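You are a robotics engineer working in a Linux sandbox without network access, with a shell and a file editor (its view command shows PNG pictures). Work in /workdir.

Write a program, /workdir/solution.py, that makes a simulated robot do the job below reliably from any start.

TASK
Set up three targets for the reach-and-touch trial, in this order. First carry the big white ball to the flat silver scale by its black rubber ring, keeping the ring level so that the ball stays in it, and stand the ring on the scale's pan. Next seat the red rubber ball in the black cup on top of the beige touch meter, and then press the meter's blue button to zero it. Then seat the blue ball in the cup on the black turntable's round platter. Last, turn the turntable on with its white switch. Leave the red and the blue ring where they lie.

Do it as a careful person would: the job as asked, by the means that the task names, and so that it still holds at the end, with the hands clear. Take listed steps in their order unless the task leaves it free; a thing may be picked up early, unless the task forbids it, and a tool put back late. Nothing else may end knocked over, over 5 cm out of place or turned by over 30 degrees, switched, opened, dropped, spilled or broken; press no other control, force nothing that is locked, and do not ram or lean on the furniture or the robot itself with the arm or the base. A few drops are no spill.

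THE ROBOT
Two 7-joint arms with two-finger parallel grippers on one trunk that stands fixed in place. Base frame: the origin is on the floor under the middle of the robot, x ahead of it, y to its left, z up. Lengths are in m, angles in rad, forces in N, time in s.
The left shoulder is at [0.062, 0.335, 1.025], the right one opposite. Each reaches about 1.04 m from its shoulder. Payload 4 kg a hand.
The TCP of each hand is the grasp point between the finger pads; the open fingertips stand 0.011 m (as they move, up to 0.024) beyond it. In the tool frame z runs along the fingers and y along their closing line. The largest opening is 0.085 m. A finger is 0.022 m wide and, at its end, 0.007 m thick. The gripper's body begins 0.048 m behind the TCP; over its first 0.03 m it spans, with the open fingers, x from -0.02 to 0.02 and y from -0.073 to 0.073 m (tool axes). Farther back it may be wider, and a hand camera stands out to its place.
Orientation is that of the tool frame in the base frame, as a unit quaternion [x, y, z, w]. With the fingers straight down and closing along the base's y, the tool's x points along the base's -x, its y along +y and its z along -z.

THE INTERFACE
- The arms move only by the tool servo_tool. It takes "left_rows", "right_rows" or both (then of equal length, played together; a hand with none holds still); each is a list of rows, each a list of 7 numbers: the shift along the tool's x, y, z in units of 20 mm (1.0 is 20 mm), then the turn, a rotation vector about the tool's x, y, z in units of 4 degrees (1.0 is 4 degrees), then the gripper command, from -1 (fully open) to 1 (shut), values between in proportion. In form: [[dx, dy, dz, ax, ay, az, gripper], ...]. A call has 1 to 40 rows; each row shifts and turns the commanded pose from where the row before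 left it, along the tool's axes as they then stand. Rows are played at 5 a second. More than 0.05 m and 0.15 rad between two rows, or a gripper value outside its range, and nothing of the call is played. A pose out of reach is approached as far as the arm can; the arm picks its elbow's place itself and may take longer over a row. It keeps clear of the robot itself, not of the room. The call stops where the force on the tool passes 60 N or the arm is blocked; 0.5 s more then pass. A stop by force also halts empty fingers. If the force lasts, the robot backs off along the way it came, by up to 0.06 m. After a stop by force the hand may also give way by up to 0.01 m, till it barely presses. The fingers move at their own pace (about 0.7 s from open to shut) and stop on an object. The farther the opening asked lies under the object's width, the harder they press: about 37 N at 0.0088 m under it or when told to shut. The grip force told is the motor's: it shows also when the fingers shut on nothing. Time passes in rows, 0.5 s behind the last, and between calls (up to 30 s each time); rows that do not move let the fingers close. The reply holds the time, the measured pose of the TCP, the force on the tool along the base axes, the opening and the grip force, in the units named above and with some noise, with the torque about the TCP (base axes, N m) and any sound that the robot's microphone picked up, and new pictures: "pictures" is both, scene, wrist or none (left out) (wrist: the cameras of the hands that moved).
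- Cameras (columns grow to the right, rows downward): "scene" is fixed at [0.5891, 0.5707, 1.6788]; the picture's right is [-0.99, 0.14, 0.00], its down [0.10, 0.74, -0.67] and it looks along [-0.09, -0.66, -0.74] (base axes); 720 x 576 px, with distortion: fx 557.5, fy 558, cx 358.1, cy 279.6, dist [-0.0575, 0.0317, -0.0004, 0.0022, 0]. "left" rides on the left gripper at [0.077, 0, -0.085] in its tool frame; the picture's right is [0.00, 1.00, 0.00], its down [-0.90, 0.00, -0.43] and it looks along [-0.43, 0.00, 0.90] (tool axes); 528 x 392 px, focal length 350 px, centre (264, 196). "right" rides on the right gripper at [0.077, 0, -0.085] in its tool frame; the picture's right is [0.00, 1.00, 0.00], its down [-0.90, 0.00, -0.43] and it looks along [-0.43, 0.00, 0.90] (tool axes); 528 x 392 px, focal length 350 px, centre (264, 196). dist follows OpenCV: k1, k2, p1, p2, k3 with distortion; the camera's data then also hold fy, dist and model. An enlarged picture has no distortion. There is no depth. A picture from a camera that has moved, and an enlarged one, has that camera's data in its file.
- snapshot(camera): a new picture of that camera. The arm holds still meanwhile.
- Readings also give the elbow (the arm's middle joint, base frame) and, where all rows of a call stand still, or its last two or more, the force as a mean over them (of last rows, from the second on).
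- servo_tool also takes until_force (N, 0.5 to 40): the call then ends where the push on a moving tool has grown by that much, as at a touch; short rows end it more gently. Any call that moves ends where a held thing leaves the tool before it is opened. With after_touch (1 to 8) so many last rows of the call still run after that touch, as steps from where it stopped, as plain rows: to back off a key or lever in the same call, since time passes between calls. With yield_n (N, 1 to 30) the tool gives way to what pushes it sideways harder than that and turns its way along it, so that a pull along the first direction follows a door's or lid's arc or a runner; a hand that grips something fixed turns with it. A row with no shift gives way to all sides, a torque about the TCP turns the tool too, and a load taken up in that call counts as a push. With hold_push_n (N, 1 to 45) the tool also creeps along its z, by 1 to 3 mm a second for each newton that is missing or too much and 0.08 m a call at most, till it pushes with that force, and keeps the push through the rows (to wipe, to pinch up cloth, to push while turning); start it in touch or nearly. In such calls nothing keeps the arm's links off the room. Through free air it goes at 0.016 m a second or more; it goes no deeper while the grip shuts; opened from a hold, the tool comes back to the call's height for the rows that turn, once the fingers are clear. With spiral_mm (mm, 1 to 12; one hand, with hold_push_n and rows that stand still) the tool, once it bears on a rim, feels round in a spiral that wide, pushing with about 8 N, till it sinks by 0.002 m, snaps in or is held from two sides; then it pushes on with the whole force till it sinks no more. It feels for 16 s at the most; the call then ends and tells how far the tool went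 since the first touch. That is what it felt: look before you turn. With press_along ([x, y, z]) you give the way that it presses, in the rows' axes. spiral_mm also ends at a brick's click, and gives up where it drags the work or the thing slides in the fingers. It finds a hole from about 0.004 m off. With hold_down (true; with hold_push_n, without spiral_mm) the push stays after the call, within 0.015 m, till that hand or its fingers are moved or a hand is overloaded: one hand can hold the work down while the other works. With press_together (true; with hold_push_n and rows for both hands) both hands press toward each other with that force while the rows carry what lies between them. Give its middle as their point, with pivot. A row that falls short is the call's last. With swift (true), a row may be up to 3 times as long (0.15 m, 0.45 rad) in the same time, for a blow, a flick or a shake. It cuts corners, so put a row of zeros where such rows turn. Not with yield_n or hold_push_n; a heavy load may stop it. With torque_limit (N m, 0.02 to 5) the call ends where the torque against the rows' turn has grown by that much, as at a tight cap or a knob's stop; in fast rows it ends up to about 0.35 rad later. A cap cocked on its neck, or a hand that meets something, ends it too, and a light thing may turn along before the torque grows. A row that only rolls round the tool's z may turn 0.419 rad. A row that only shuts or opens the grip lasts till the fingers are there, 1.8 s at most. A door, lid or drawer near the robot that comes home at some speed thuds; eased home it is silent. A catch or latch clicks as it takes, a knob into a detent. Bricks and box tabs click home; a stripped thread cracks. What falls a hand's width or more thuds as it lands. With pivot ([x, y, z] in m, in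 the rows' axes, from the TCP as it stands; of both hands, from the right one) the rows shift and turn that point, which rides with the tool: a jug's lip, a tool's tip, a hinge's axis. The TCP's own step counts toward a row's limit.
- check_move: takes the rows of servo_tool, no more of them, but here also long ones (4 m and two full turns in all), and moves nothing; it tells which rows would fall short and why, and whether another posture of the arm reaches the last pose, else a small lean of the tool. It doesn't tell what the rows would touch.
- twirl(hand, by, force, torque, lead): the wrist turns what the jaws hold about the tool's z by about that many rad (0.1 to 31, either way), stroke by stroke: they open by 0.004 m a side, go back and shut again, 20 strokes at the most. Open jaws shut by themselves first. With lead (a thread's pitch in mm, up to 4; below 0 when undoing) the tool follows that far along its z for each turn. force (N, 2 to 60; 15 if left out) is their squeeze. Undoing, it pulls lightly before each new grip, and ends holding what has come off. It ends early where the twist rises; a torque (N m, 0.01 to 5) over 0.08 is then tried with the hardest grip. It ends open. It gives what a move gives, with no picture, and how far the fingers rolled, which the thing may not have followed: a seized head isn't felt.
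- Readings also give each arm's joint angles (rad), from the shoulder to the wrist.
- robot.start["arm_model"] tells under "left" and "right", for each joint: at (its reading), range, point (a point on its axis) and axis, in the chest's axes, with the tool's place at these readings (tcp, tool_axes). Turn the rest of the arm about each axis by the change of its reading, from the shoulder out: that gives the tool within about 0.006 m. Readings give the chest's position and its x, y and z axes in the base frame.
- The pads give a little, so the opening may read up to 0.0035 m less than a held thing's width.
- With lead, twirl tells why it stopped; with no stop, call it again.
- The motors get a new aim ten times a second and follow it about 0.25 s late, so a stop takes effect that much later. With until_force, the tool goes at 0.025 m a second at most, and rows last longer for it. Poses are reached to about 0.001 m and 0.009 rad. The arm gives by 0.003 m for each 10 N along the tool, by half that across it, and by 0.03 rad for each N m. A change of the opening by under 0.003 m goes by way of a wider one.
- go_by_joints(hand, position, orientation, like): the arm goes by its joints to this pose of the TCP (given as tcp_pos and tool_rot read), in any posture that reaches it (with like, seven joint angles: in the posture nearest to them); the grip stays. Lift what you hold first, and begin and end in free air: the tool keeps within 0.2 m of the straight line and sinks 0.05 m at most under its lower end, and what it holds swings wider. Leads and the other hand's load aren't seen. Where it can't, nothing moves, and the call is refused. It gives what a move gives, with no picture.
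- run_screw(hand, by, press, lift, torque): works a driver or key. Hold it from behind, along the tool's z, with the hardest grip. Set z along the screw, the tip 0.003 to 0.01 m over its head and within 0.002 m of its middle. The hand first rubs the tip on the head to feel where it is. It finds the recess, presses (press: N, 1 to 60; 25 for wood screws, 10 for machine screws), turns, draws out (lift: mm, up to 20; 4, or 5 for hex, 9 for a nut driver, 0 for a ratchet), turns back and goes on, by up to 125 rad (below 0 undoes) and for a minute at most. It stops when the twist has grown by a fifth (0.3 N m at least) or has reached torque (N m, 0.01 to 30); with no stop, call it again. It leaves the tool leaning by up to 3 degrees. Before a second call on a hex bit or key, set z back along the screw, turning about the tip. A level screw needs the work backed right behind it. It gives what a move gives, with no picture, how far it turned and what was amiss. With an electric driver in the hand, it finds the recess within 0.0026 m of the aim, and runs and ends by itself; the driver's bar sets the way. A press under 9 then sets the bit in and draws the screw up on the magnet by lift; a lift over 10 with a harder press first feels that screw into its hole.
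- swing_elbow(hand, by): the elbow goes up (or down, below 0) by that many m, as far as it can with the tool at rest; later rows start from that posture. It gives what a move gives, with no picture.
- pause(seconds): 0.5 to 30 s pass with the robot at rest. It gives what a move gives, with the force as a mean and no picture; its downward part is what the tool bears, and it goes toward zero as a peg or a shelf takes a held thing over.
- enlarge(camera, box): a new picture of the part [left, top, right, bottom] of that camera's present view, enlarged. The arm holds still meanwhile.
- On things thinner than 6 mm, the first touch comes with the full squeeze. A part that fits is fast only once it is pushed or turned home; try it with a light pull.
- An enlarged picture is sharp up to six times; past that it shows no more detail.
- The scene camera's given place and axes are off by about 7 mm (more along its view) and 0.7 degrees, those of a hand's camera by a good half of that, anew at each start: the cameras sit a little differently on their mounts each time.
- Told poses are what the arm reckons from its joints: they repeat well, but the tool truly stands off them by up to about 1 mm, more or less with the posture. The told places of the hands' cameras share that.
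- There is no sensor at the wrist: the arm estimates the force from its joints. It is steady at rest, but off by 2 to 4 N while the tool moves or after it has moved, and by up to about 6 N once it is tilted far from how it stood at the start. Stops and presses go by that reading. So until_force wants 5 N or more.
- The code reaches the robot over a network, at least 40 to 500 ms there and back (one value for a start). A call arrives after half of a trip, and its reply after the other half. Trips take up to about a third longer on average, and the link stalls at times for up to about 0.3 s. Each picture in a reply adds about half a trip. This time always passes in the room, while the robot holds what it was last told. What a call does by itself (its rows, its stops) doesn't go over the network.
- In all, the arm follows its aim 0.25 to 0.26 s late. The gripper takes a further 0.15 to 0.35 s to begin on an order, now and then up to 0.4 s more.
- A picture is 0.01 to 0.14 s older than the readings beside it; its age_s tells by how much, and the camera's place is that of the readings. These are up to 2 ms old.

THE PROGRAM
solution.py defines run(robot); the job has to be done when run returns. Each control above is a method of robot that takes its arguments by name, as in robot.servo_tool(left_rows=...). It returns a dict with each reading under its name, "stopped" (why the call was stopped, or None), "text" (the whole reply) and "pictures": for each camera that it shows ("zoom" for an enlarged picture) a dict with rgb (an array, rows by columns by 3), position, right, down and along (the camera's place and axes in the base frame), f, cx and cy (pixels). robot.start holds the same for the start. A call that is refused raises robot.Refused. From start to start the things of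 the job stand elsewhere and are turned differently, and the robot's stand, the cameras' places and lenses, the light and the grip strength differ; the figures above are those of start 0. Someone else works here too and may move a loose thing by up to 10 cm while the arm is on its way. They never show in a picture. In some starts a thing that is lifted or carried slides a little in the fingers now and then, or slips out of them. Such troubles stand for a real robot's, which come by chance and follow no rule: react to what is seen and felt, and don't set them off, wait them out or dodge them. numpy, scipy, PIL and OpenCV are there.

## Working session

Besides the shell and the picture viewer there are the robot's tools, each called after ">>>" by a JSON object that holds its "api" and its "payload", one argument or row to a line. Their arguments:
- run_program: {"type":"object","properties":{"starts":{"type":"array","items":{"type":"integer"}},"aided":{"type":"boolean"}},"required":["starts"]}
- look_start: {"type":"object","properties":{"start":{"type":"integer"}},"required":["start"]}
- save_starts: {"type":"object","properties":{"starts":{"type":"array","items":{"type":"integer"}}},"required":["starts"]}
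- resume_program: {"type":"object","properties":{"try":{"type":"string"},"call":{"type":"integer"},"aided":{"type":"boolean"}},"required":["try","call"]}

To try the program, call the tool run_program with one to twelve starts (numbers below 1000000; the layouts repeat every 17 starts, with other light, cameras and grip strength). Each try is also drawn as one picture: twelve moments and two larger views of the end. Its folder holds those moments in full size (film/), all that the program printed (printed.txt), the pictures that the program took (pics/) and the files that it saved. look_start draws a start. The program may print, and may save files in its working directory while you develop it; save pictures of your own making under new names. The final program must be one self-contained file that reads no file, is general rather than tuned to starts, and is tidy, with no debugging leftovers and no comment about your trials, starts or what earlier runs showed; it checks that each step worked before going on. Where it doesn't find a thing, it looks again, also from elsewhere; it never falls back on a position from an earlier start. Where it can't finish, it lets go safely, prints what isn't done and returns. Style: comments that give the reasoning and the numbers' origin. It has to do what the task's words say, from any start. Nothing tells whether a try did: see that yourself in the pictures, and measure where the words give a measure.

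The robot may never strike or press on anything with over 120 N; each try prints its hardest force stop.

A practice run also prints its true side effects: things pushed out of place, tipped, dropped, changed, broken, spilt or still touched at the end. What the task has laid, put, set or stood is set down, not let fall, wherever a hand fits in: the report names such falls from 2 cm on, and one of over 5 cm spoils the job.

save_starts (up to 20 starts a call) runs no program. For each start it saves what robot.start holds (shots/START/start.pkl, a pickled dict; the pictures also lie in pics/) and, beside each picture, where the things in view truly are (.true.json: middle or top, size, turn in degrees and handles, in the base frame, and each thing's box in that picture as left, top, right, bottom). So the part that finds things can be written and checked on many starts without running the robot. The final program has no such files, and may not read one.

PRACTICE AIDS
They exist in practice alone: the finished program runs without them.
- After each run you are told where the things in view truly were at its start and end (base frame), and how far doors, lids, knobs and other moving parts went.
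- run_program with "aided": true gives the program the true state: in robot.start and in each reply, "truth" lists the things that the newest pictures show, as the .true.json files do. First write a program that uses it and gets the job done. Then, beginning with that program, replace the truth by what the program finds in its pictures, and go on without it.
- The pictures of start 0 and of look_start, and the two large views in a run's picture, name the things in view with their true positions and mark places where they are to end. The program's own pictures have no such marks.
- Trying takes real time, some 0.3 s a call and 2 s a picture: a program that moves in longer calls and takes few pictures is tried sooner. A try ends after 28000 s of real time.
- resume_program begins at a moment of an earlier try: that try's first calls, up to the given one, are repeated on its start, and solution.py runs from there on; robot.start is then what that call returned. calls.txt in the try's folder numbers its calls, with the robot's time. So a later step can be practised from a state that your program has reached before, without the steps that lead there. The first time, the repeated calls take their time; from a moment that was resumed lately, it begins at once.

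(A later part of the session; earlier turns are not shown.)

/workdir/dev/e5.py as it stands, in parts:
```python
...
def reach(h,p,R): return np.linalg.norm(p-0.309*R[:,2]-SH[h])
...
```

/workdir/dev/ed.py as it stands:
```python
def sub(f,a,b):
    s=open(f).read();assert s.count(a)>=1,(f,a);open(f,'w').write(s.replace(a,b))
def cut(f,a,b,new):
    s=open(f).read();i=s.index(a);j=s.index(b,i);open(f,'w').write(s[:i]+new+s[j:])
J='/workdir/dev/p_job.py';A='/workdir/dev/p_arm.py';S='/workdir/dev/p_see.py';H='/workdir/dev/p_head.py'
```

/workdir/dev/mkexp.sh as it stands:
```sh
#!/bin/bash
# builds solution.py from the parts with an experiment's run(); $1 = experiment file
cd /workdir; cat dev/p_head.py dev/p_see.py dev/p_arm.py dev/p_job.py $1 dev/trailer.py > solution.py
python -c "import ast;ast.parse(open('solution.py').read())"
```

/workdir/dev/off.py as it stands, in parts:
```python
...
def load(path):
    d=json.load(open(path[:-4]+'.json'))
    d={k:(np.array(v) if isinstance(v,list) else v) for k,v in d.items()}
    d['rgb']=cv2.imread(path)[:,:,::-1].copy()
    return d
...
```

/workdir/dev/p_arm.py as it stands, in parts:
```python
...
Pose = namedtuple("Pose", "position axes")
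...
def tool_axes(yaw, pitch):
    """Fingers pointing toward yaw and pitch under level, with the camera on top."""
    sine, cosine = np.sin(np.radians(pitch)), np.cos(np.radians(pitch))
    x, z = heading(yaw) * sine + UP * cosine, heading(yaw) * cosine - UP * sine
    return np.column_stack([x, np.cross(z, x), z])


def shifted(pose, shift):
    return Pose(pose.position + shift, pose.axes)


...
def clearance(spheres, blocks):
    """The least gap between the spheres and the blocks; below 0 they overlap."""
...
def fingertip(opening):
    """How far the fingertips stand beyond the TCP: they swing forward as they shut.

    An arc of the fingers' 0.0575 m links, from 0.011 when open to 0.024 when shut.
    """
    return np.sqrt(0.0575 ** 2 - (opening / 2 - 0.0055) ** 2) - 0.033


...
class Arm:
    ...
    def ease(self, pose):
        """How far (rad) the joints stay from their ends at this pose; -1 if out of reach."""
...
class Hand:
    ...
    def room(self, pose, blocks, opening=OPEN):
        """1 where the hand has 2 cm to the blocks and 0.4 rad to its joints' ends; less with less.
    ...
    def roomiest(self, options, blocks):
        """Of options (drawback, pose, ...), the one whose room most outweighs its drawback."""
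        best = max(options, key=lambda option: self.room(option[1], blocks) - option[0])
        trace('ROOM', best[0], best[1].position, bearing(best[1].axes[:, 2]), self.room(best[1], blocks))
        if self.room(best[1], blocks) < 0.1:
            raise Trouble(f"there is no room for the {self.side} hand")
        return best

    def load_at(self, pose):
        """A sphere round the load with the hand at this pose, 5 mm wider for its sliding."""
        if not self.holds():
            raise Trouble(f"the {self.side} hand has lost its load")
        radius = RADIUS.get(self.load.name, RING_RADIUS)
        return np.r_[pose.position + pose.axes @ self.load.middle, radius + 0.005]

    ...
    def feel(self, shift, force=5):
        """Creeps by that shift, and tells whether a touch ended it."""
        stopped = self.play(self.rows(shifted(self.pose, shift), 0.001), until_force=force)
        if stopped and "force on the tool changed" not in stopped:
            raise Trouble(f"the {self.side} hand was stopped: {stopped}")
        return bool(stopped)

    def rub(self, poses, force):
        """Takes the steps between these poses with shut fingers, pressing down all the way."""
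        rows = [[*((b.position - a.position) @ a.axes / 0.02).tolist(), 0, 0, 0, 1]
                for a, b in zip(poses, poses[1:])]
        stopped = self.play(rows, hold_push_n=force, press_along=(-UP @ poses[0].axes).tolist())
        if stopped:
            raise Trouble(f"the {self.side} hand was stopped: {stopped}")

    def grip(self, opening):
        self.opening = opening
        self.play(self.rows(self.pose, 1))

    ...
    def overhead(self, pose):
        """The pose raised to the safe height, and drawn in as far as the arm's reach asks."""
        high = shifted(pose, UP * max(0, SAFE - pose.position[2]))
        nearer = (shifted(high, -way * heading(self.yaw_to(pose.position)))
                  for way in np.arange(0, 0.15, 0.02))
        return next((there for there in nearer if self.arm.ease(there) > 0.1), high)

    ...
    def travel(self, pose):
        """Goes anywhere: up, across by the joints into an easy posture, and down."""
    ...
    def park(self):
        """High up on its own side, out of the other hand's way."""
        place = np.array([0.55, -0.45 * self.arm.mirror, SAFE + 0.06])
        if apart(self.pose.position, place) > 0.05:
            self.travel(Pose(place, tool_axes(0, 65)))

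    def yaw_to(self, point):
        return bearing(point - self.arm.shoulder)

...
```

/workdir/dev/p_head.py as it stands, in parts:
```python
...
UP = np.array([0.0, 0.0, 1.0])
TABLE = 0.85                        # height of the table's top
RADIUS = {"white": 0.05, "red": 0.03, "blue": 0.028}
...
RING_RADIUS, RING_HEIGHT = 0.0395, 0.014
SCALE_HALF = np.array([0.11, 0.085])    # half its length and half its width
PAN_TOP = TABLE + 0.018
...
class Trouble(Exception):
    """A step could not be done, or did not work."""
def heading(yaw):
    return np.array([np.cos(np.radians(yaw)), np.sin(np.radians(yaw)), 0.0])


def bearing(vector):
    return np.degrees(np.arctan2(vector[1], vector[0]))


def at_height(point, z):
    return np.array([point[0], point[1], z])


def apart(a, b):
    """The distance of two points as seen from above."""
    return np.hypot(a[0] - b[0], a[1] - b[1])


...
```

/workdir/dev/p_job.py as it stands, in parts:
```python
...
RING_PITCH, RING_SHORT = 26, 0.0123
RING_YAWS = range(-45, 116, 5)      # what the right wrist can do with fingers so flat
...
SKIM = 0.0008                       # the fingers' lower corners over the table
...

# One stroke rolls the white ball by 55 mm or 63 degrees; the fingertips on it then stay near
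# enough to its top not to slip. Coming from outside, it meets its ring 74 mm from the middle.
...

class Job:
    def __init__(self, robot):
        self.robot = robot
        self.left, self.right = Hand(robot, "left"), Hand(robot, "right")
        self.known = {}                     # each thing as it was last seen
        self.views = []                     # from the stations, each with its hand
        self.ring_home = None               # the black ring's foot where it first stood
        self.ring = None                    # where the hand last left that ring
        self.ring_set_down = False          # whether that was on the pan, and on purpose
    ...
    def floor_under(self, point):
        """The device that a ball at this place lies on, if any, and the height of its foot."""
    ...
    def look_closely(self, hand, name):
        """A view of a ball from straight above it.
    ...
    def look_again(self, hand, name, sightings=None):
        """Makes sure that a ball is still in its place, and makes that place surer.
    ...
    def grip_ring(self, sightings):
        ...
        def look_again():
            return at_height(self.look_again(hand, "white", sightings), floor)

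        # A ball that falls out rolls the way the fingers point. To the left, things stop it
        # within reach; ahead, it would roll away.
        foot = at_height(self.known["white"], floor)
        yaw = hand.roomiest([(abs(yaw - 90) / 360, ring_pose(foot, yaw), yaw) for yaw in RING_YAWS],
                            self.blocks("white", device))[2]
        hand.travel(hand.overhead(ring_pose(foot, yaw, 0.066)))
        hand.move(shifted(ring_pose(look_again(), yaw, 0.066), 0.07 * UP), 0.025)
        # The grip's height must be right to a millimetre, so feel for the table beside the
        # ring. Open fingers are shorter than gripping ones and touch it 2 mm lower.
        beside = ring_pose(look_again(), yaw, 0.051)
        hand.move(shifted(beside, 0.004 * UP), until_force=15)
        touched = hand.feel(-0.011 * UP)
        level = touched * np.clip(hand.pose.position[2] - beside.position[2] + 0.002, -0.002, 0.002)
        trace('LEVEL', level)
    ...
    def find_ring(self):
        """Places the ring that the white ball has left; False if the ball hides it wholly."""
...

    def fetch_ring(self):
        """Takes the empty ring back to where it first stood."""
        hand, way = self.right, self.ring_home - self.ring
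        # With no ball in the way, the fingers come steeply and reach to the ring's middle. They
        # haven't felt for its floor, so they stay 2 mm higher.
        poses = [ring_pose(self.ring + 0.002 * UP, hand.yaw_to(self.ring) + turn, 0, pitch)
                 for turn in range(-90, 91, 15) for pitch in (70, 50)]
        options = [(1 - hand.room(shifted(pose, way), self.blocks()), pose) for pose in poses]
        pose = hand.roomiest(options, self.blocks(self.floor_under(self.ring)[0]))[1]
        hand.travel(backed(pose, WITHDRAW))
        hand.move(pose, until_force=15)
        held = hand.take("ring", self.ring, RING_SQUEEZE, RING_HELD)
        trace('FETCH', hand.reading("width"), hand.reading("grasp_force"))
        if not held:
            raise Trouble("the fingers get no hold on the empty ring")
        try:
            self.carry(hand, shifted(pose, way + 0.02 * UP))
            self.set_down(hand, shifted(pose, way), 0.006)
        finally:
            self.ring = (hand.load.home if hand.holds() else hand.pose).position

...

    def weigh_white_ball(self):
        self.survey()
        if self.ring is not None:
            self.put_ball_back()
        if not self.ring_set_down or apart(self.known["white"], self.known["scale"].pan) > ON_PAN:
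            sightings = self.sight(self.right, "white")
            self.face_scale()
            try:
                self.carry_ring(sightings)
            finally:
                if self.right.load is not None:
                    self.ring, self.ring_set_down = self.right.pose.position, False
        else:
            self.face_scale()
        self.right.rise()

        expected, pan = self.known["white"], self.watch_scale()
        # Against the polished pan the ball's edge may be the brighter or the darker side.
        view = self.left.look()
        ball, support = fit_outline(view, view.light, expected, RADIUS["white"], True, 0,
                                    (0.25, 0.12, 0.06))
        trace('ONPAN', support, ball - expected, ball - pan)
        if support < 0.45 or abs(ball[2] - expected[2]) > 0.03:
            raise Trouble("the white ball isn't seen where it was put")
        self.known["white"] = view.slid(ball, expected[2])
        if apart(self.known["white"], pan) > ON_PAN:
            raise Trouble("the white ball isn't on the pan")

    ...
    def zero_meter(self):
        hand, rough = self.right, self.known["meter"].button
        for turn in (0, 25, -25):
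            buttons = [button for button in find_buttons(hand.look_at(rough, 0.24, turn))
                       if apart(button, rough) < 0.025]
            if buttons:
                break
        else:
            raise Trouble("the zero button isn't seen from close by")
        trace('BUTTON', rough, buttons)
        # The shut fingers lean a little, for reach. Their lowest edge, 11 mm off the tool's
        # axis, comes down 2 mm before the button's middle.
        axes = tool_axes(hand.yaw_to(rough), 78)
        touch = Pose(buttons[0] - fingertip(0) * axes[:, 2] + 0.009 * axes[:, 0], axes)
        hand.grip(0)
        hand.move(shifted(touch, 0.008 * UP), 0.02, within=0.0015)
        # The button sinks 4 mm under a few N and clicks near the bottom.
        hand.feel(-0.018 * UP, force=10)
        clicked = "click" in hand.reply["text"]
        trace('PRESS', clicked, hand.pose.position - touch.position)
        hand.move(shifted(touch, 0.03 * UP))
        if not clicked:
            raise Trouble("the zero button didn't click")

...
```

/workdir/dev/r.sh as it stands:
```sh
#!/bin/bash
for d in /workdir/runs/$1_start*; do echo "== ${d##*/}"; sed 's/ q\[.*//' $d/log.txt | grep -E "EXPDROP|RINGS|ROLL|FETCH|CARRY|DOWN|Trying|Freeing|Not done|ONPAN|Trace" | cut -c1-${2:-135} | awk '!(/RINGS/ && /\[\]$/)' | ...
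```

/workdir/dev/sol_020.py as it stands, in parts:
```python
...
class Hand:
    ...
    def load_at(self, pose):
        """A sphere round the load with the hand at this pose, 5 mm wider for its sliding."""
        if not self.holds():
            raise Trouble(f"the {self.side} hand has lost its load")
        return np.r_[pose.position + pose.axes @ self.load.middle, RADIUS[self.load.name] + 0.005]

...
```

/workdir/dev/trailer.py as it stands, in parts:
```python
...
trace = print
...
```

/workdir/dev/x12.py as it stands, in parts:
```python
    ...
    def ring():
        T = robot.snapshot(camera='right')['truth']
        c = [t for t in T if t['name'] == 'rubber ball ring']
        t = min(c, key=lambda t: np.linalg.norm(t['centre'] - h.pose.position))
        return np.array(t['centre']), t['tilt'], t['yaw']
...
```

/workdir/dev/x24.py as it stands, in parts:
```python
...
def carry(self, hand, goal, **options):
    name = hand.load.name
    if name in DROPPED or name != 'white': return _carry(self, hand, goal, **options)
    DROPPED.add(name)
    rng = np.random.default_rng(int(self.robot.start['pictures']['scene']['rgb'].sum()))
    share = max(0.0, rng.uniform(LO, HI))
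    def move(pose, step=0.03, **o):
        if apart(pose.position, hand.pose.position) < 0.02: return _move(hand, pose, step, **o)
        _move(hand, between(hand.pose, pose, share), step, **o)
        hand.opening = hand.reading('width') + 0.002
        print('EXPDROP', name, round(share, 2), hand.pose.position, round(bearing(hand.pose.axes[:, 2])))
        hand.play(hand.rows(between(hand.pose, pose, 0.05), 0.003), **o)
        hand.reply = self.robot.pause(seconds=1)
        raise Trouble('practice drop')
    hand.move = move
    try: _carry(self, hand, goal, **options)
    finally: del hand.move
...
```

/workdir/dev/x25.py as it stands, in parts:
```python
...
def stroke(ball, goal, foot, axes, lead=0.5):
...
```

View /tmp/a.png

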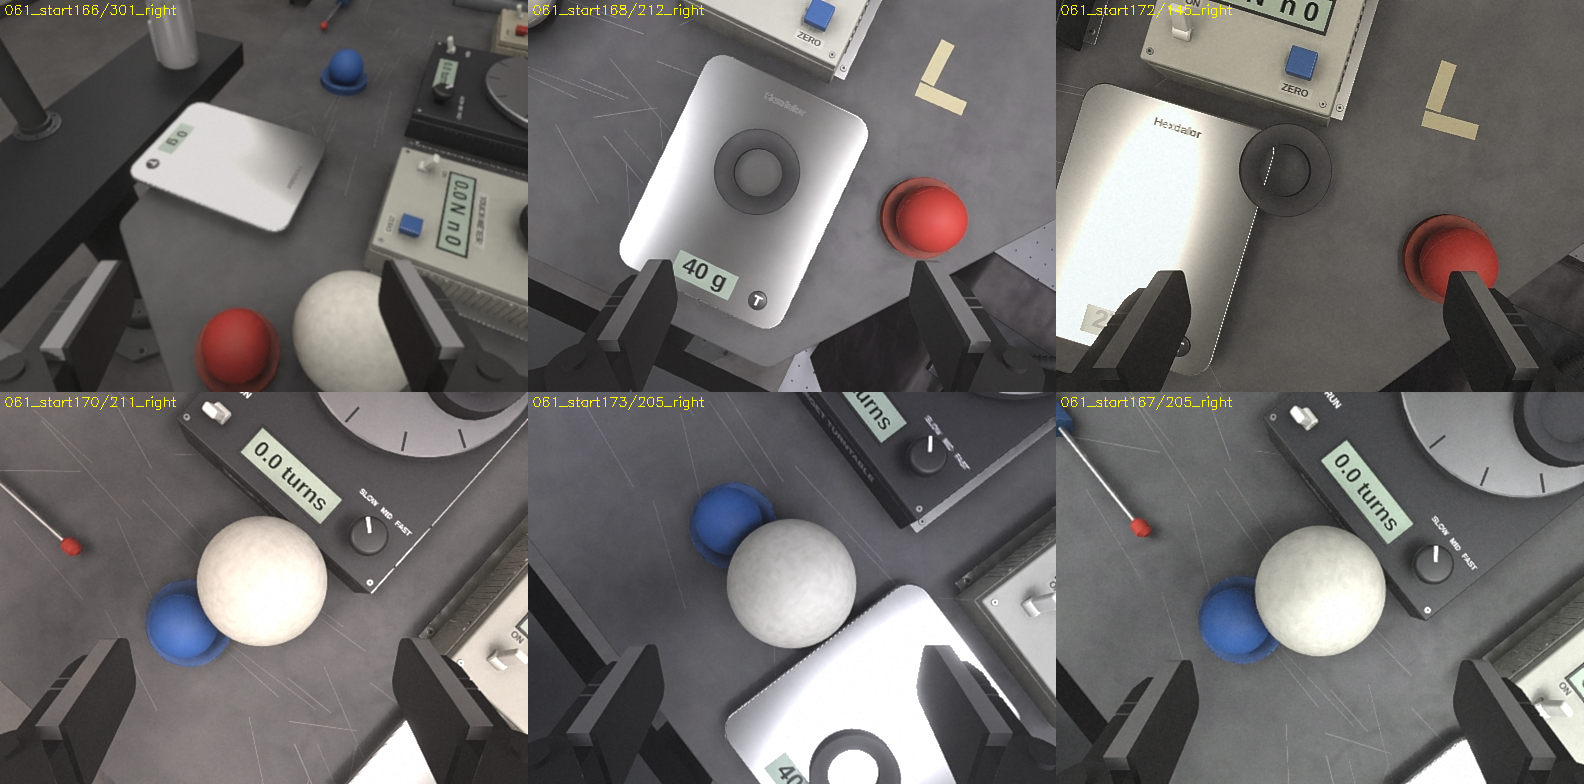

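```bash
cd /workdir; python - <<'E'
exec(open('dev/ed.py').read())
cut(J,"# One stroke rolls the white ball","class Job:",'''# One stroke turns the white ball by 80 degrees at most. The fingertips that ride on it then
# stay near enough to its top not to slip.
STROKE = 0.07


def ring_pose(foot, yaw, short=RING_SHORT):
    """The pose that grips a ring standing at foot. The fingers are 22 mm wide."""
    axes = tool_axes(yaw, RING_PITCH)
    corner = foot + SKIM * UP - short * heading(yaw)
    return Pose(corner + 0.011 * axes[:, 0] - fingertip(0.078) * axes[:, 2], axes)


def poke_pose(point, yaw, pitch):
    """The pose that has the lowest edge of the shut fingers at this point."""
    axes = tool_axes(yaw, pitch)
    return Pose(point + 0.011 * axes[:, 0] - fingertip(0) * axes[:, 2], axes)


def way_along(track):
    return np.cumsum([0, *np.linalg.norm(np.diff(track, axis=0), axis=1)])


''')
cut(J,"    def fetch_ring(self):","    def weigh_white_ball",'''    def drag_ring(self):
        """Draws the empty ring 6 cm toward where it first stood, by its hollow."""
        hand = self.right
        options = [(abs(turn) / 3600,
                    poke_pose(self.ring + 0.002 * UP, hand.yaw_to(self.ring) + turn, 72))
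                   for turn in range(-90, 91, 15)]
        pose = hand.roomiest(options, self.blocks("scale"))[1]
        hand.travel(hand.overhead(pose))
        hand.grip(0)
        hand.move(pose, until_force=10)
        way = 0.06 * heading(bearing(self.ring_home - self.ring))
        trace('DRAG', self.ring, way)
        hand.move(shifted(pose, way), 0.005, until_force=10)
        hand.move(shifted(pose, way + 0.03 * UP))
        self.ring = self.ring + way

    def rolling_height(self, places):
        """The height of the white ball's middle, which tips over the edges of ring and scale."""
        radius, scale = RADIUS["white"], self.known["scale"]
        along = np.abs((places - scale.middle) @ np.c_[heading(scale.yaw), heading(scale.yaw + 90)])
        to_scale = np.linalg.norm(np.maximum(along - SCALE_HALF, 0), axis=1)
        to_ring = apart(places.T, self.ring) - RING_RADIUS
        edges = [(TABLE, 0 * to_ring), (PAN_TOP, to_scale), (self.ring[2] + RING_HEIGHT, to_ring)]
        return np.max([top + np.sqrt(np.maximum(radius ** 2 - away ** 2, 0))
                       for top, away in edges], axis=0)

    def next_stroke(self):
        """The track of the white ball in its next stroke, as straight to its ring as may be."""
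        ball, blocks = self.known["white"], self.blocks("white", "scale")
        length = np.clip(apart(ball, self.ring) - 0.015, 0.01, STROKE)
        for turn in sorted(range(-60, 61, 10), key=abs):
            ahead = heading(bearing(self.ring - ball) + turn)
            track = ball + np.arange(0, length, 0.001)[:, None] * ahead
            heights = [self.rolling_height(track + way * ahead) for way in (0, -0.005, 0.005)]
            track[:, 2] = heights[0]
            # It runs far off from any slope, except in the ring, where it runs to the middle.
            rests = (np.ptp(heights, axis=0) < 1e-4) | (apart(track.T, self.ring) < 0.022)
            # It may already lie against something, and then must get no nearer to that.
            gaps = [clearance(np.array([[*middle, RADIUS["white"]]]), blocks) for middle in track]
            free = np.minimum.accumulate(gaps) > min(gaps[0], 0.005) - 0.0005
            ends = np.flatnonzero(rests & free & (way_along(track) < STROKE))
            if ends.max(initial=0) > 5:
                return track[ends[-1] % 3:ends[-1] + 1:3]
        raise Trouble("the white ball has no free way to its ring")

    def roll_ball(self, track):
        """Rolls the white ball with the fingertips on its top, where nothing is in their way."""
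        hand, radius = self.right, RADIUS["white"]
        turns = (way_along(track) - way_along(track)[-1] / 2)[:, None] / radius
        ahead = heading(bearing(track[-1] - track[0]))
        touches = track + radius * (np.sin(turns) * ahead + np.cos(turns) * UP)
        # At a pitch of 45 only the fingers' edge touches the ball; flatter, they reach farther.
        for pitch in (45, 35, 25):
            poses = [poke_pose(touch, hand.yaw_to(track[0]), pitch) for touch in touches]
            if all(hand.arm.ease(shifted(poses[end], 0.03 * UP)) > 0.05 for end in (0, -1)):
                break
        trace('ROLL', track[0], track[-1], self.ring, pitch)
        hand.travel(hand.overhead(poses[0]))
        hand.grip(0)
        hand.move(shifted(poses[0], 0.01 * UP), within=0.0015, until_force=15)
        hand.feel(-0.018 * UP)
        # Twice the error of the force reading keeps them in touch.
        hand.rub(poses, 8)
        hand.move(shifted(hand.pose, 0.02 * UP), 0.005)
        self.known["white"] = track[-1]

    def put_ball_back(self):
        """After a slip the white ball may lie beside its ring or on its rim: gets it back in.

        It is wider than the fingers open, so it is rolled, with a fresh look for each stroke.
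        """
        hand = self.right
        self.left.park()
        # A dozen strokes take it across the table.
        for _ in range(12):
            self.look_closely(hand, "white")
            ball = self.look_again(hand, "white")
            if not self.find_ring():
                return
            devices = [self.floor_under(thing)[0] for thing in (self.ring, ball)]
            if "meter" in devices or "turntable" in devices:
                raise Trouble("the white ball or its ring has fallen on a device")
            blocks = self.blocks("white", devices[0])
            if any(hand.room(ring_pose(self.ring, yaw), blocks) > 0.3 for yaw in RING_YAWS):
                self.roll_ball(self.next_stroke())
            else:
                self.drag_ring()
        raise Trouble("the white ball isn't back in its ring")

''')
sub(J,"hand.travel(hand.overhead(ring_pose(foot, yaw, 0.066)))","hand.travel(shifted(ring_pose(foot, yaw, 0.066), 0.14 * UP))")
sub(J,'''        # The shut fingers lean a little, for reach. Their lowest edge, 11 mm off the tool's
        # axis, comes down 2 mm before the button's middle.
        axes = tool_axes(hand.yaw_to(rough), 78)
        touch = Pose(buttons[0] - fingertip(0) * axes[:, 2] + 0.009 * axes[:, 0], axes)
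''','''        # The shut fingers lean a little, for reach, and their edge comes down 2 mm before the
        # button's middle.
        yaw = hand.yaw_to(rough)
        touch = poke_pose(buttons[0] - 0.002 * heading(yaw), yaw, 78)
''')
sub(A,'''        radius = RADIUS.get(self.load.name, RING_RADIUS)
        return np.r_[pose.position + pose.axes @ self.load.middle, radius + 0.005]''','''        return np.r_[pose.position + pose.axes @ self.load.middle, RADIUS[self.load.name] + 0.005]''')
sub(J,'''            name = hand.load.name
            if name in self.known:
                self.known[name] = at_height(hand.pose.position, self.known[name][2])
''','''            self.known[hand.load.name] = at_height(hand.pose.position, self.known[hand.load.name][2])
''')
E
sed -i 's/FETCH/DRAG/' dev/r.sh; dev/mkexp.sh dev/x24.py
```

```text
(no output)
```

>>> {"api": "run_program", "payload": {
  "starts": [166,167,168,170,172,173],
  "aided": true
}}

```text
start 166: the program ran to its end; ended at 234 s after 119 calls; force stops 0; side effects: none; picture: runs/062_start166/film.png
truly, at the start (base frame, m): rubber ball ring middle [0.71, -0.27, 0.857], turned -90.0 degrees; bench scale pan top [0.419, -0.02, 0.868], turned -90.0 degrees; red ball middle [0.52, -0.23, 0.88], turned -90.0 degrees; touch meter seat top [0.76, -0.02, 0.917], turned -90.0 degrees; zero button middle [0.629, -0.065, 0.909], slid to -0.0 (shut 0.0, open 0.004); blue ball middle [0.48, 0.23, 0.878], turned -90.0 degrees; turntable cup top [0.775, 0.195, 0.914], turned -90.0 degrees; turntable switch middle [0.622, 0.32, 0.905], turned to -25.0 degrees (shut -25.0, open 25.0); rubber ball ring middle [0.48, 0.23, 0.857], turned -90.0 degrees; bench scale tare button middle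 [0.315, -0.075, 0.869], slid to -0.0 (shut 0.0, open 0.002); rubber ball ring middle [0.52, -0.23, 0.857], turned -90.0 degrees; bench scale middle [0.401, -0.02, 0.859], turned -90.0 degrees; speed dial middle [0.628, 0.17, 0.91], turned to -50.0 degrees (shut -50.0, open 50.0); touch meter switch middle [0.633, 0.028, 0.91], turned to 25.0 degrees (shut -25.0, open 25.0); white ball middle [0.71, -0.27, 0.902], turned -90.0 degrees; touch probe middle [0.391, 0.489, 0.86], turned -90.0 degrees
truly, at the end (base frame, m): rubber ball ring middle [0.421, -0.021, 0.875], turned -116.0 degrees; red ball middle [0.52, -0.23, 0.88], turned -90.0 degrees; touch meter seat top [0.76, -0.02, 0.917], turned -90.0 degrees; zero button middle [0.629, -0.065, 0.909], slid to -0.0 (shut 0.0, open 0.004); blue ball middle [0.48, 0.23, 0.878], turned -90.0 degrees; turntable cup top [0.775, 0.195, 0.914], turned -90.0 degrees; turntable switch middle [0.622, 0.32, 0.905], turned to -25.0 degrees (shut -25.0, open 25.0); white ball middle [0.421, -0.021, 0.92], turned -85.0 degrees; bench scale middle [0.401, -0.02, 0.859], turned -90.0 degrees; bench scale tare button middle [0.315, -0.075, 0.869], slid to -0.0 (shut 0.0, open 0.002); rubber ball ring middle [0.52, -0.23, 0.857], turned -90.0 degrees; touch meter switch middle [0.633, 0.028, 0.91], turned to 25.0 degrees (shut -25.0, open 25.0); rubber ball ring middle [0.48, 0.23, 0.857], turned -90.0 degrees; speed dial middle [0.628, 0.17, 0.91], turned to -50.0 degrees (shut -50.0, open 50.0); touch meter cup middle [0.76, -0.02, 0.92], slid to 0.0 (shut -0.001, open 0.006)
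truly, parts that move: zero button slides from 0 (shut) to 4 (open) mm: -0 at the start, -0 to -0 on the way, -0 at the end; turntable switch turns from -25 (shut) to 25 (open) degrees: -25 at the start, -25 to -25 on the way, -25 at the end; bench scale tare button slides from 0 (shut) to 2 (open) mm: -0 at the start, -0 to -0 on the way, -0 at the end; speed dial turns from -50 (shut) to 50 (open) degrees: -50 at the start, -50 to -50 on the way, -50 at the end; touch meter switch turns from -25 (shut) to 25 (open) degrees: 25 at the start, 25 to 25 on the way, 25 at the end; turntable platter turns from 0 (shut) to 360 (open) degrees: 0 at the start, 0 to 0 on the way, 0 at the end; touch meter cup slides from -1 (shut) to 6 (open) mm: 0 at the start, 0 to 0 on the way, 0 at the end; reset button slides from 0 (shut) to 4 (open) mm: -0 at the start, -0 to -0 on the way, -0 at the end
Trying to stand the white ball's ring on the scale: practice drop

start 167: the program ran to its end; ended at 665 s after 332 calls; force stops 0; side effects: rubber ball ring was let fall 4 cm into its place; picture: runs/062_start167/film.png
truly, at the start (base frame, m): rubber ball ring middle [0.66, -0.27, 0.857], turned -90.0 degrees; bench scale pan top [0.438, -0.056, 0.868], turned -90.0 degrees; red ball middle [0.47, -0.23, 0.88], turned -90.0 degrees; touch meter seat top [0.71, -0.02, 0.917], turned -90.0 degrees; zero button middle [0.579, -0.065, 0.909], slid to -0.0 (shut 0.0, open 0.004); blue ball middle [0.43, 0.23, 0.878], turned -90.0 degrees; turntable cup top [0.725, 0.195, 0.914], turned -90.0 degrees; turntable switch middle [0.572, 0.32, 0.905], turned to -25.0 degrees (shut -25.0, open 25.0); speed dial middle [0.578, 0.17, 0.91], turned to -50.0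 degrees (shut -50.0, open 50.0); rubber ball ring middle [0.43, 0.23, 0.857], turned -90.0 degrees; touch meter switch middle [0.583, 0.028, 0.91], turned to 25.0 degrees (shut -25.0, open 25.0); bench scale tare button middle [0.334, -0.111, 0.869], slid to -0.0 (shut 0.0, open 0.002); bench scale middle [0.42, -0.056, 0.859], turned -90.0 degrees; rubber ball ring middle [0.47, -0.23, 0.857], turned -90.0 degrees; turntable platter middle [0.725, 0.232, 0.906], turned to 0.0 degrees (shut 0.0, open 360.0); touch probe middle [0.41, 0.453, 0.86], turned -90.0 degrees
truly, at the end (base frame, m): rubber ball ring middle [0.481, -0.103, 0.875], turned -97.0 degrees; bench scale pan top [0.438, -0.056, 0.868], turned -90.0 degrees; red ball middle [0.47, -0.23, 0.88], turned -90.0 degrees; touch meter seat top [0.71, -0.02, 0.917], turned -90.0 degrees; zero button middle [0.579, -0.065, 0.909], slid to -0.0 (shut 0.0, open 0.004); blue ball middle [0.428, 0.231, 0.878], turned -90.0 degrees; turntable cup top [0.725, 0.195, 0.914], turned -90.0 degrees; turntable switch middle [0.572, 0.32, 0.905], turned to -25.0 degrees (shut -25.0, open 25.0); white ball middle [0.491, 0.074, 0.9], turned 81.0 degrees; touch meter switch middle [0.583, 0.028, 0.91], turned to 25.0 degrees (shut -25.0, open 25.0); speed dial middle [0.578, 0.17, 0.91], turned to -50.0 degrees (shut -50.0, open 50.0); bench scale middle [0.42, -0.056, 0.859], turned -90.0 degrees; rubber ball ring middle [0.43, 0.23, 0.857], turned -90.0 degrees; touch meter cup middle [0.71, -0.02, 0.92], slid to 0.0 (shut -0.001, open 0.006); bench scale tare button middle [0.334, -0.111, 0.869], slid to -0.0 (shut 0.0, open 0.002); touch probe middle [0.41, 0.453, 0.86], turned -90.0 degrees
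truly, parts that move: zero button slides from 0 (shut) to 4 (open) mm: -0 at the start, -0 to -0 on the way, -0 at the end; turntable switch turns from -25 (shut) to 25 (open) degrees: -25 at the start, -25 to -25 on the way, -25 at the end; speed dial turns from -50 (shut) to 50 (open) degrees: -50 at the start, -50 to -50 on the way, -50 at the end; touch meter switch turns from -25 (shut) to 25 (open) degrees: 25 at the start, 25 to 25 on the way, 25 at the end; bench scale tare button slides from 0 (shut) to 2 (open) mm: -0 at the start, -0 to -0 on the way, -0 at the end; turntable platter turns from 0 (shut) to 360 (open) degrees: 0 at the start, 0 to 0 on the way, 0 at the end; touch meter cup slides from -1 (shut) to 6 (open) mm: 0 at the start, 0 to 0 on the way, 0 at the end
Trying to stand the white ball's ring on the scale: practice drop
Trying to stand the white ball's ring on the scale: the white ball can't be made out from close by
Trying to stand the white ball's ring on the scale: the white ball can't be made out from close by
Trying to stand the white ball's ring on the scale: the white ball can't be made out from close by
Trying to stand the white ball's ring on the scale: the white ball can't be made out from close by
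Trying to stand the white ball's ring on the scale: the white ball can't be made out from close by
Trying to stand the white ball's ring on the scale: the white ball can't be made out from close by
Trying to stand the white ball's ring on the scale: the white ball can't be made out from close by
Not done: stand the white ball's ring on the scale; seat the red ball on the meter; zero the meter; seat the blue ball on the turntable; switch the turntable on

start 168: the program ran to its end; ended at 619 s after 296 calls; force stops 0; side effects: rubber ball ring was let fall 4 cm into its place; picture: runs/062_start168/film.png
truly, at the start (base frame, m): rubber ball ring middle [0.66, -0.32, 0.857], turned -90.0 degrees; bench scale pan top [0.438, -0.116, 0.868], turned -90.0 degrees; red ball middle [0.47, -0.28, 0.88], turned -90.0 degrees; touch meter seat top [0.71, -0.07, 0.917], turned -90.0 degrees; zero button middle [0.579, -0.115, 0.909], slid to -0.0 (shut 0.0, open 0.004); blue ball middle [0.43, 0.18, 0.878], turned -90.0 degrees; turntable cup top [0.725, 0.145, 0.914], turned -90.0 degrees; turntable switch middle [0.572, 0.27, 0.905], turned to -25.0 degrees (shut -25.0, open 25.0); bench scale tare button middle [0.334, -0.171, 0.869], slid to -0.0 (shut 0.0, open 0.002); bench scale middle [0.42, -0.116, 0.859], turned -90.0 degrees; rubber ball ring middle [0.47, -0.28, 0.857], turned -90.0 degrees; touch meter switch middle [0.583, -0.022, 0.91], turned to 25.0 degrees (shut -25.0, open 25.0); rubber ball ring middle [0.43, 0.18, 0.857], turned -90.0 degrees; white ball middle [0.66, -0.32, 0.902], turned -90.0 degrees; speed dial middle [0.578, 0.12, 0.91], turned to -50.0 degrees (shut -50.0, open 50.0); touch meter cup middle [0.71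, -0.07, 0.92], slid to 0.0 (shut -0.001, open 0.006)
truly, at the end (base frame, m): rubber ball ring middle [0.438, -0.122, 0.875], turned -105.0 degrees; bench scale pan top [0.438, -0.116, 0.868], turned -90.0 degrees; red ball middle [0.47, -0.28, 0.88], turned -90.0 degrees; touch meter seat top [0.71, -0.07, 0.917], turned -90.0 degrees; zero button middle [0.579, -0.115, 0.909], slid to -0.0 (shut 0.0, open 0.004); blue ball middle [0.429, 0.181, 0.878], turned -90.0 degrees; turntable cup top [0.725, 0.145, 0.914], turned -90.0 degrees; turntable switch middle [0.572, 0.27, 0.905], turned to -25.0 degrees (shut -25.0, open 25.0); white ball middle [0.455, -0.038, 0.918], turned 86.0 degrees; bench scale middle [0.42, -0.116, 0.859], turned -90.0 degrees; touch meter switch middle [0.583, -0.022, 0.91], turned to 25.0 degrees (shut -25.0, open 25.0); bench scale tare button middle [0.334, -0.171, 0.869], slid to -0.0 (shut 0.0, open 0.002); reset button middle [0.68, 0.385, 0.899], slid to -0.0 (shut 0.0, open 0.004); speed dial middle [0.578, 0.12, 0.91], turned to -50.0 degrees (shut -50.0, open 50.0); touch probe middle [0.41, 0.393, 0.86], turned -90.0 degrees; rubber ball ring middle [0.47, -0.28, 0.857], turned -90.0 degrees
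truly, parts that move: zero button slides from 0 (shut) to 4 (open) mm: -0 at the start, -0 to -0 on the way, -0 at the end; turntable switch turns from -25 (shut) to 25 (open) degrees: -25 at the start, -25 to -25 on the way, -25 at the end; bench scale tare button slides from 0 (shut) to 2 (open) mm: -0 at the start, -0 to -0 on the way, -0 at the end; touch meter switch turns from -25 (shut) to 25 (open) degrees: 25 at the start, 25 to 25 on the way, 25 at the end; speed dial turns from -50 (shut) to 50 (open) degrees: -50 at the start, -50 to -50 on the way, -50 at the end; touch meter cup slides from -1 (shut) to 6 (open) mm: 0 at the start, 0 to 0 on the way, 0 at the end; turntable platter turns from 0 (shut) to 360 (open) degrees: 0 at the start, 0 to 0 on the way, 0 at the end; reset button slides from 0 (shut) to 4 (open) mm: -0 at the start, -0 to -0 on the way, -0 at the end
Trying to stand the white ball's ring on the scale: practice drop
Trying to stand the white ball's ring on the scale: the white ball can't be made out from close by
Trying to stand the white ball's ring on the scale: the white ball can't be made out from close by
Trying to stand the white ball's ring on the scale: the white ball can't be made out from close by
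Trying to stand the white ball's ring on the scale: the white ball can't be made out from close by
Trying to stand the white ball's ring on the scale: the white ball can't be made out from close by
Trying to stand the white ball's ring on the scale: the white ball can't be made out from close by
Trying to stand the white ball's ring on the scale: the white ball can't be made out from close by
Not done: stand the white ball's ring on the scale; seat the red ball on the meter; zero the meter; seat the blue ball on the turntable; switch the turntable on

start 170: the program ran to its end; ended at 582 s after 328 calls; force stops 0; side effects: rubber ball ring was let fall 4 cm into its place; picture: runs/062_start170/film.png
truly, at the start (base frame, m): rubber ball ring middle [0.76, -0.32, 0.857], turned -90.0 degrees; bench scale pan top [0.538, -0.103, 0.868], turned -90.0 degrees; red ball middle [0.57, -0.28, 0.88], turned -90.0 degrees; touch meter seat top [0.81, -0.07, 0.917], turned -90.0 degrees; zero button middle [0.679, -0.115, 0.909], slid to -0.0 (shut 0.0, open 0.004); blue ball middle [0.53, 0.18, 0.878], turned -90.0 degrees; turntable cup top [0.825, 0.145, 0.914], turned -90.0 degrees; turntable switch middle [0.672, 0.27, 0.905], turned to -25.0 degrees (shut -25.0, open 25.0); rubber ball ring middle [0.53, 0.18, 0.857], turned -90.0 degrees; speed dial middle [0.678, 0.12, 0.91], turned to -50.0 degrees (shut -50.0, open 50.0); touch meter switch middle [0.683, -0.022, 0.91], turned to 25.0 degrees (shut -25.0, open 25.0); bench scale middle [0.52, -0.103, 0.859], turned -90.0 degrees; touch probe middle [0.51, 0.406, 0.86], turned -90.0 degrees; bench scale tare button middle [0.434, -0.158, 0.869], slid to -0.0 (shut 0.0, open 0.002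)
truly, at the end (base frame, m): rubber ball ring middle [0.557, -0.121, 0.875], turned -82.0 degrees; bench scale pan top [0.538, -0.103, 0.868], turned -90.0 degrees; red ball middle [0.57, -0.28, 0.88], turned -90.0 degrees; touch meter seat top [0.81, -0.07, 0.917], turned -90.0 degrees; zero button middle [0.679, -0.115, 0.909], slid to -0.0 (shut 0.0, open 0.004); blue ball middle [0.529, 0.18, 0.878], turned -90.0 degrees; turntable cup top [0.825, 0.145, 0.914], turned -90.0 degrees; turntable switch middle [0.672, 0.27, 0.905], turned to -25.0 degrees (shut -25.0, open 25.0); white ball middle [0.557, -0.121, 0.92], turned -19.0 degrees; bench scale middle [0.52, -0.103, 0.859], turned -90.0 degrees; bench scale tare button middle [0.434, -0.158, 0.869], slid to -0.0 (shut 0.0, open 0.002); touch meter switch middle [0.683, -0.022, 0.91], turned to 25.0 degrees (shut -25.0, open 25.0); rubber ball ring middle [0.57, -0.28, 0.857], turned -90.0 degrees; touch probe middle [0.51, 0.406, 0.86], turned -90.0 degrees; touch meter cup middle [0.81, -0.07, 0.92], slid to 0.0 (shut -0.001, open 0.006); speed dial middle [0.678, 0.12, 0.91], turned to -50.0 degrees (shut -50.0, open 50.0)
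truly, parts that move: zero button slides from 0 (shut) to 4 (open) mm: -0 at the start, -0 to -0 on the way, -0 at the end; turntable switch turns from -25 (shut) to 25 (open) degrees: -25 at the start, -25 to -25 on the way, -25 at the end; speed dial turns from -50 (shut) to 50 (open) degrees: -50 at the start, -50 to -50 on the way, -50 at the end; touch meter switch turns from -25 (shut) to 25 (open) degrees: 25 at the start, 25 to 25 on the way, 25 at the end; bench scale tare button slides from 0 (shut) to 2 (open) mm: -0 at the start, -0 to -0 on the way, -0 at the end; turntable platter turns from 0 (shut) to 360 (open) degrees: 0 at the start, 0 to 0 on the way, 0 at the end; touch meter cup slides from -1 (shut) to 6 (open) mm: 0 at the start, 0 to 0 on the way, 0 at the end; reset button slides from 0 (shut) to 4 (open) mm: -0 at the start, -0 to -0 on the way, -0 at the end
Trying to stand the white ball's ring on the scale: practice drop
Trying to stand the white ball's ring on the scale: the white ball can't be made out from close by
Trying to stand the white ball's ring on the scale: the white ball can't be made out from close by
Trying to stand the white ball's ring on the scale: the white ball can't be made out from close by
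Trying to stand the white ball's ring on the scale: the white ball can't be made out from close by
Trying to stand the white ball's ring on the scale: the white ball can't be made out from close by
Trying to stand the white ball's ring on the scale: the white ball can't be made out from close by
Trying to stand the white ball's ring on the scale: the white ball can't be made out from close by
Not done: stand the white ball's ring on the scale; seat the red ball on the meter; zero the meter; seat the blue ball on the turntable; switch the turntable on

start 172: the program ran to its end; ended at 386 s after 179 calls; force stops 0; side effects: ball ring was dropped, not set down; rubber ball ring was let fall 6 cm into its place; picture: runs/062_start172/film.png
truly, at the start (base frame, m): rubber ball ring middle [0.66, -0.37, 0.857], turned -90.0 degrees; bench scale pan top [0.438, -0.075, 0.868], turned -90.0 degrees; red ball middle [0.47, -0.33, 0.88], turned -90.0 degrees; touch meter seat top [0.71, -0.12, 0.917], turned -90.0 degrees; zero button middle [0.579, -0.165, 0.909], slid to -0.0 (shut 0.0, open 0.004); blue ball middle [0.43, 0.13, 0.878], turned -90.0 degrees; turntable cup top [0.725, 0.095, 0.914], turned -90.0 degrees; turntable switch middle [0.572, 0.22, 0.905], turned to -25.0 degrees (shut -25.0, open 25.0); speed dial middle [0.578, 0.07, 0.91], turned to -50.0 degrees (shut -50.0, open 50.0); rubber ball ring middle [0.43, 0.13, 0.857], turned -90.0 degrees; touch meter switch middle [0.583, -0.072, 0.91], turned to 25.0 degrees (shut -25.0, open 25.0); bench scale middle [0.42, -0.075, 0.859], turned -90.0 degrees; turntable platter middle [0.725, 0.132, 0.906], turned to 0.0 degrees (shut 0.0, open 360.0); roll timer switch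 middle [0.673, 0.405, 0.9], turned to -25.0 degrees (shut -25.0, open 25.0); touch probe middle [0.41, 0.434, 0.86], turned -90.0 degrees; touch meter cup middle [0.71, -0.12, 0.92], slid to 0.0 (shut -0.001, open 0.006)
truly, at the end (base frame, m): rubber ball ring middle [0.508, -0.168, 0.87], turned -88.0 degrees; bench scale pan top [0.438, -0.074, 0.868], turned -89.0 degrees; red ball middle [0.47, -0.33, 0.88], turned -90.0 degrees; touch meter seat top [0.71, -0.12, 0.917], turned -90.0 degrees; zero button middle [0.579, -0.165, 0.909], slid to -0.0 (shut 0.0, open 0.004); blue ball middle [0.429, 0.131, 0.878], turned -90.0 degrees; turntable cup top [0.725, 0.095, 0.914], turned -90.0 degrees; turntable switch middle [0.572, 0.22, 0.905], turned to -25.0 degrees (shut -25.0, open 25.0); touch meter switch middle [0.583, -0.072, 0.91], turned to 25.0 degrees (shut -25.0, open 25.0); bench scale middle [0.42, -0.074, 0.859], turned -89.0 degrees; touch meter cup middle [0.71, -0.12, 0.92], slid to 0.0 (shut -0.001, open 0.006); bench scale tare button middle [0.334, -0.13, 0.869], slid to -0.0 (shut 0.0, open 0.002); rubber ball ring middle [0.47, -0.33, 0.857], turned -90.0 degrees; white ball middle [0.498, 0.053, 0.9], turned 163.0 degrees; speed dial middle [0.578, 0.07, 0.91], turned to -50.0 degrees (shut -50.0, open 50.0); touch probe middle [0.41, 0.434, 0.86], turned -90.0 degrees
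truly, parts that move: zero button slides from 0 (shut) to 4 (open) mm: -0 at the start, -0 to -0 on the way, -0 at the end; turntable switch turns from -25 (shut) to 25 (open) degrees: -25 at the start, -25 to -25 on the way, -25 at the end; speed dial turns from -50 (shut) to 50 (open) degrees: -50 at the start, -50 to -50 on the way, -50 at the end; touch meter switch turns from -25 (shut) to 25 (open) degrees: 25 at the start, 25 to 25 on the way, 25 at the end; turntable platter turns from 0 (shut) to 360 (open) degrees: 0 at the start, 0 to 0 on the way, 0 at the end; roll timer switch turns from -25 (shut) to 25 (open) degrees: -25 at the start, -25 to -25 on the way, -25 at the end; touch meter cup slides from -1 (shut) to 6 (open) mm: 0 at the start, 0 to 0 on the way, 0 at the end; reset button slides from 0 (shut) to 4 (open) mm: -0 at the start, -0 to -0 on the way, -0 at the end
Trying to stand the white ball's ring on the scale: practice drop
Trying to stand the white ball's ring on the scale: the right hand was stopped: stopped in row 8 (right hand): the force on the tool changed by as much as was asked; the commanded pose now lies on the
Trying to stand the white ball's ring on the scale: the right hand was stopped: stopped in row 8 (right hand): the force on the tool changed by as much as was asked; the commanded pose now lies on the
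Trying to stand the white ball's ring on the scale: the right hand was stopped: stopped in row 8 (right hand): the force on the tool changed by as much as was asked; the commanded pose now lies on the
Trying to stand the white ball's ring on the scale: the right hand was stopped: stopped in row 8 (right hand): the force on the tool changed by as much as was asked; the commanded pose now lies on the
Trying to stand the white ball's ring on the scale: the right hand was stopped: stopped in row 8 (right hand): the force on the tool changed by as much as was asked; the commanded pose now lies on the
Trying to stand the white ball's ring on the scale: the right hand was stopped: stopped in row 8 (right hand): the force on the tool changed by as much as was asked; the commanded pose now lies on the
Trying to stand the white ball's ring on the scale: the right hand was stopped: stopped in row 8 (right hand): the force on the tool changed by as much as was asked; the commanded pose now lies on the
Not done: stand the white ball's ring on the scale; seat the red ball on the meter; zero the meter; seat the blue ball on the turntable; switch the turntable on

start 173: the program ran to its end; ended at 646 s after 320 calls; force stops 0; side effects: ball ring was dropped, not set down; rubber ball ring was let fall 6 cm into its place; picture: runs/062_start173/film.png
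truly, at the start (base frame, m): rubber ball ring middle [0.66, -0.27, 0.857], turned -90.0 degrees; bench scale pan top [0.438, 0.014, 0.868], turned -90.0 degrees; red ball middle [0.47, -0.23, 0.88], turned -90.0 degrees; touch meter seat top [0.71, -0.02, 0.917], turned -90.0 degrees; zero button middle [0.579, -0.065, 0.909], slid to -0.0 (shut 0.0, open 0.004); blue ball middle [0.43, 0.23, 0.878], turned -90.0 degrees; turntable cup top [0.725, 0.195, 0.914], turned -90.0 degrees; turntable switch middle [0.572, 0.32, 0.905], turned to -25.0 degrees (shut -25.0, open 25.0); bench scale tare button middle [0.334, -0.041, 0.869], slid to -0.0 (shut 0.0, open 0.002); rubber ball ring middle [0.43, 0.23, 0.857], turned -90.0 degrees; speed dial middle [0.578, 0.17, 0.91], turned to -50.0 degrees (shut -50.0, open 50.0); rubber ball ring middle [0.47, -0.23, 0.857], turned -90.0 degrees; bench scale middle [0.42, 0.014, 0.859], turned -90.0 degrees; touch meter switch middle [0.583, 0.028, 0.91], turned to 25.0 degrees (shut -25.0, open 25.0)
truly, at the end (base frame, m): rubber ball ring middle [0.447, -0.003, 0.875], turned -91.0 degrees; bench scale pan top [0.438, 0.014, 0.868], turned -90.0 degrees; red ball middle [0.47, -0.23, 0.88], turned -90.0 degrees; touch meter seat top [0.71, -0.02, 0.917], turned -90.0 degrees; zero button middle [0.579, -0.065, 0.909], slid to -0.0 (shut 0.0, open 0.004); blue ball middle [0.43, 0.231, 0.878], turned -90.0 degrees; turntable cup top [0.725, 0.195, 0.914], turned -90.0 degrees; turntable switch middle [0.572, 0.32, 0.905], turned to -25.0 degrees (shut -25.0, open 25.0); white ball middle [0.447, -0.003, 0.92], turned -44.0 degrees; bench scale middle [0.42, 0.014, 0.859], turned -90.0 degrees; bench scale tare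 button middle [0.334, -0.041, 0.869], slid to -0.0 (shut 0.0, open 0.002); touch meter switch middle [0.583, 0.028, 0.91], turned to 25.0 degrees (shut -25.0, open 25.0); reset button middle [0.68, 0.435, 0.899], slid to -0.0 (shut 0.0, open 0.004); speed dial middle [0.578, 0.17, 0.91], turned to -50.0 degrees (shut -50.0, open 50.0); rubber ball ring middle [0.47, -0.23, 0.857], turned -90.0 degrees; touch meter cup middle [0.71, -0.02, 0.92], slid to 0.0 (shut -0.001, open 0.006)
truly, parts that move: zero button slides from 0 (shut) to 4 (open) mm: -0 at the start, -0 to -0 on the way, -0 at the end; turntable switch turns from -25 (shut) to 25 (open) degrees: -25 at the start, -25 to -25 on the way, -25 at the end; bench scale tare button slides from 0 (shut) to 2 (open) mm: -0 at the start, -0 to -0 on the way, -0 at the end; speed dial turns from -50 (shut) to 50 (open) degrees: -50 at the start, -50 to -50 on the way, -50 at the end; touch meter switch turns from -25 (shut) to 25 (open) degrees: 25 at the start, 25 to 25 on the way, 25 at the end; turntable platter turns from 0 (shut) to 360 (open) degrees: 0 at the start, 0 to 0 on the way, 0 at the end; touch meter cup slides from -1 (shut) to 6 (open) mm: 0 at the start, 0 to 0 on the way, 0 at the end; reset button slides from 0 (shut) to 4 (open) mm: -0 at the start, -0 to -0 on the way, -0 at the end
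Trying to stand the white ball's ring on the scale: practice drop
Trying to stand the white ball's ring on the scale: the white ball can't be made out from close by
Trying to stand the white ball's ring on the scale: the white ball can't be made out from close by
Trying to stand the white ball's ring on the scale: the white ball can't be made out from close by
Trying to stand the white ball's ring on the scale: the white ball can't be made out from close by
Trying to stand the white ball's ring on the scale: the white ball can't be made out from close by
Trying to stand the white ball's ring on the scale: the white ball can't be made out from close by
Trying to stand the white ball's ring on the scale: the white ball can't be made out from close by
Not done: stand the white ball's ring on the scale; seat the red ball on the meter; zero the meter; seat the blue ball on the turntable; switch the turntable on
```

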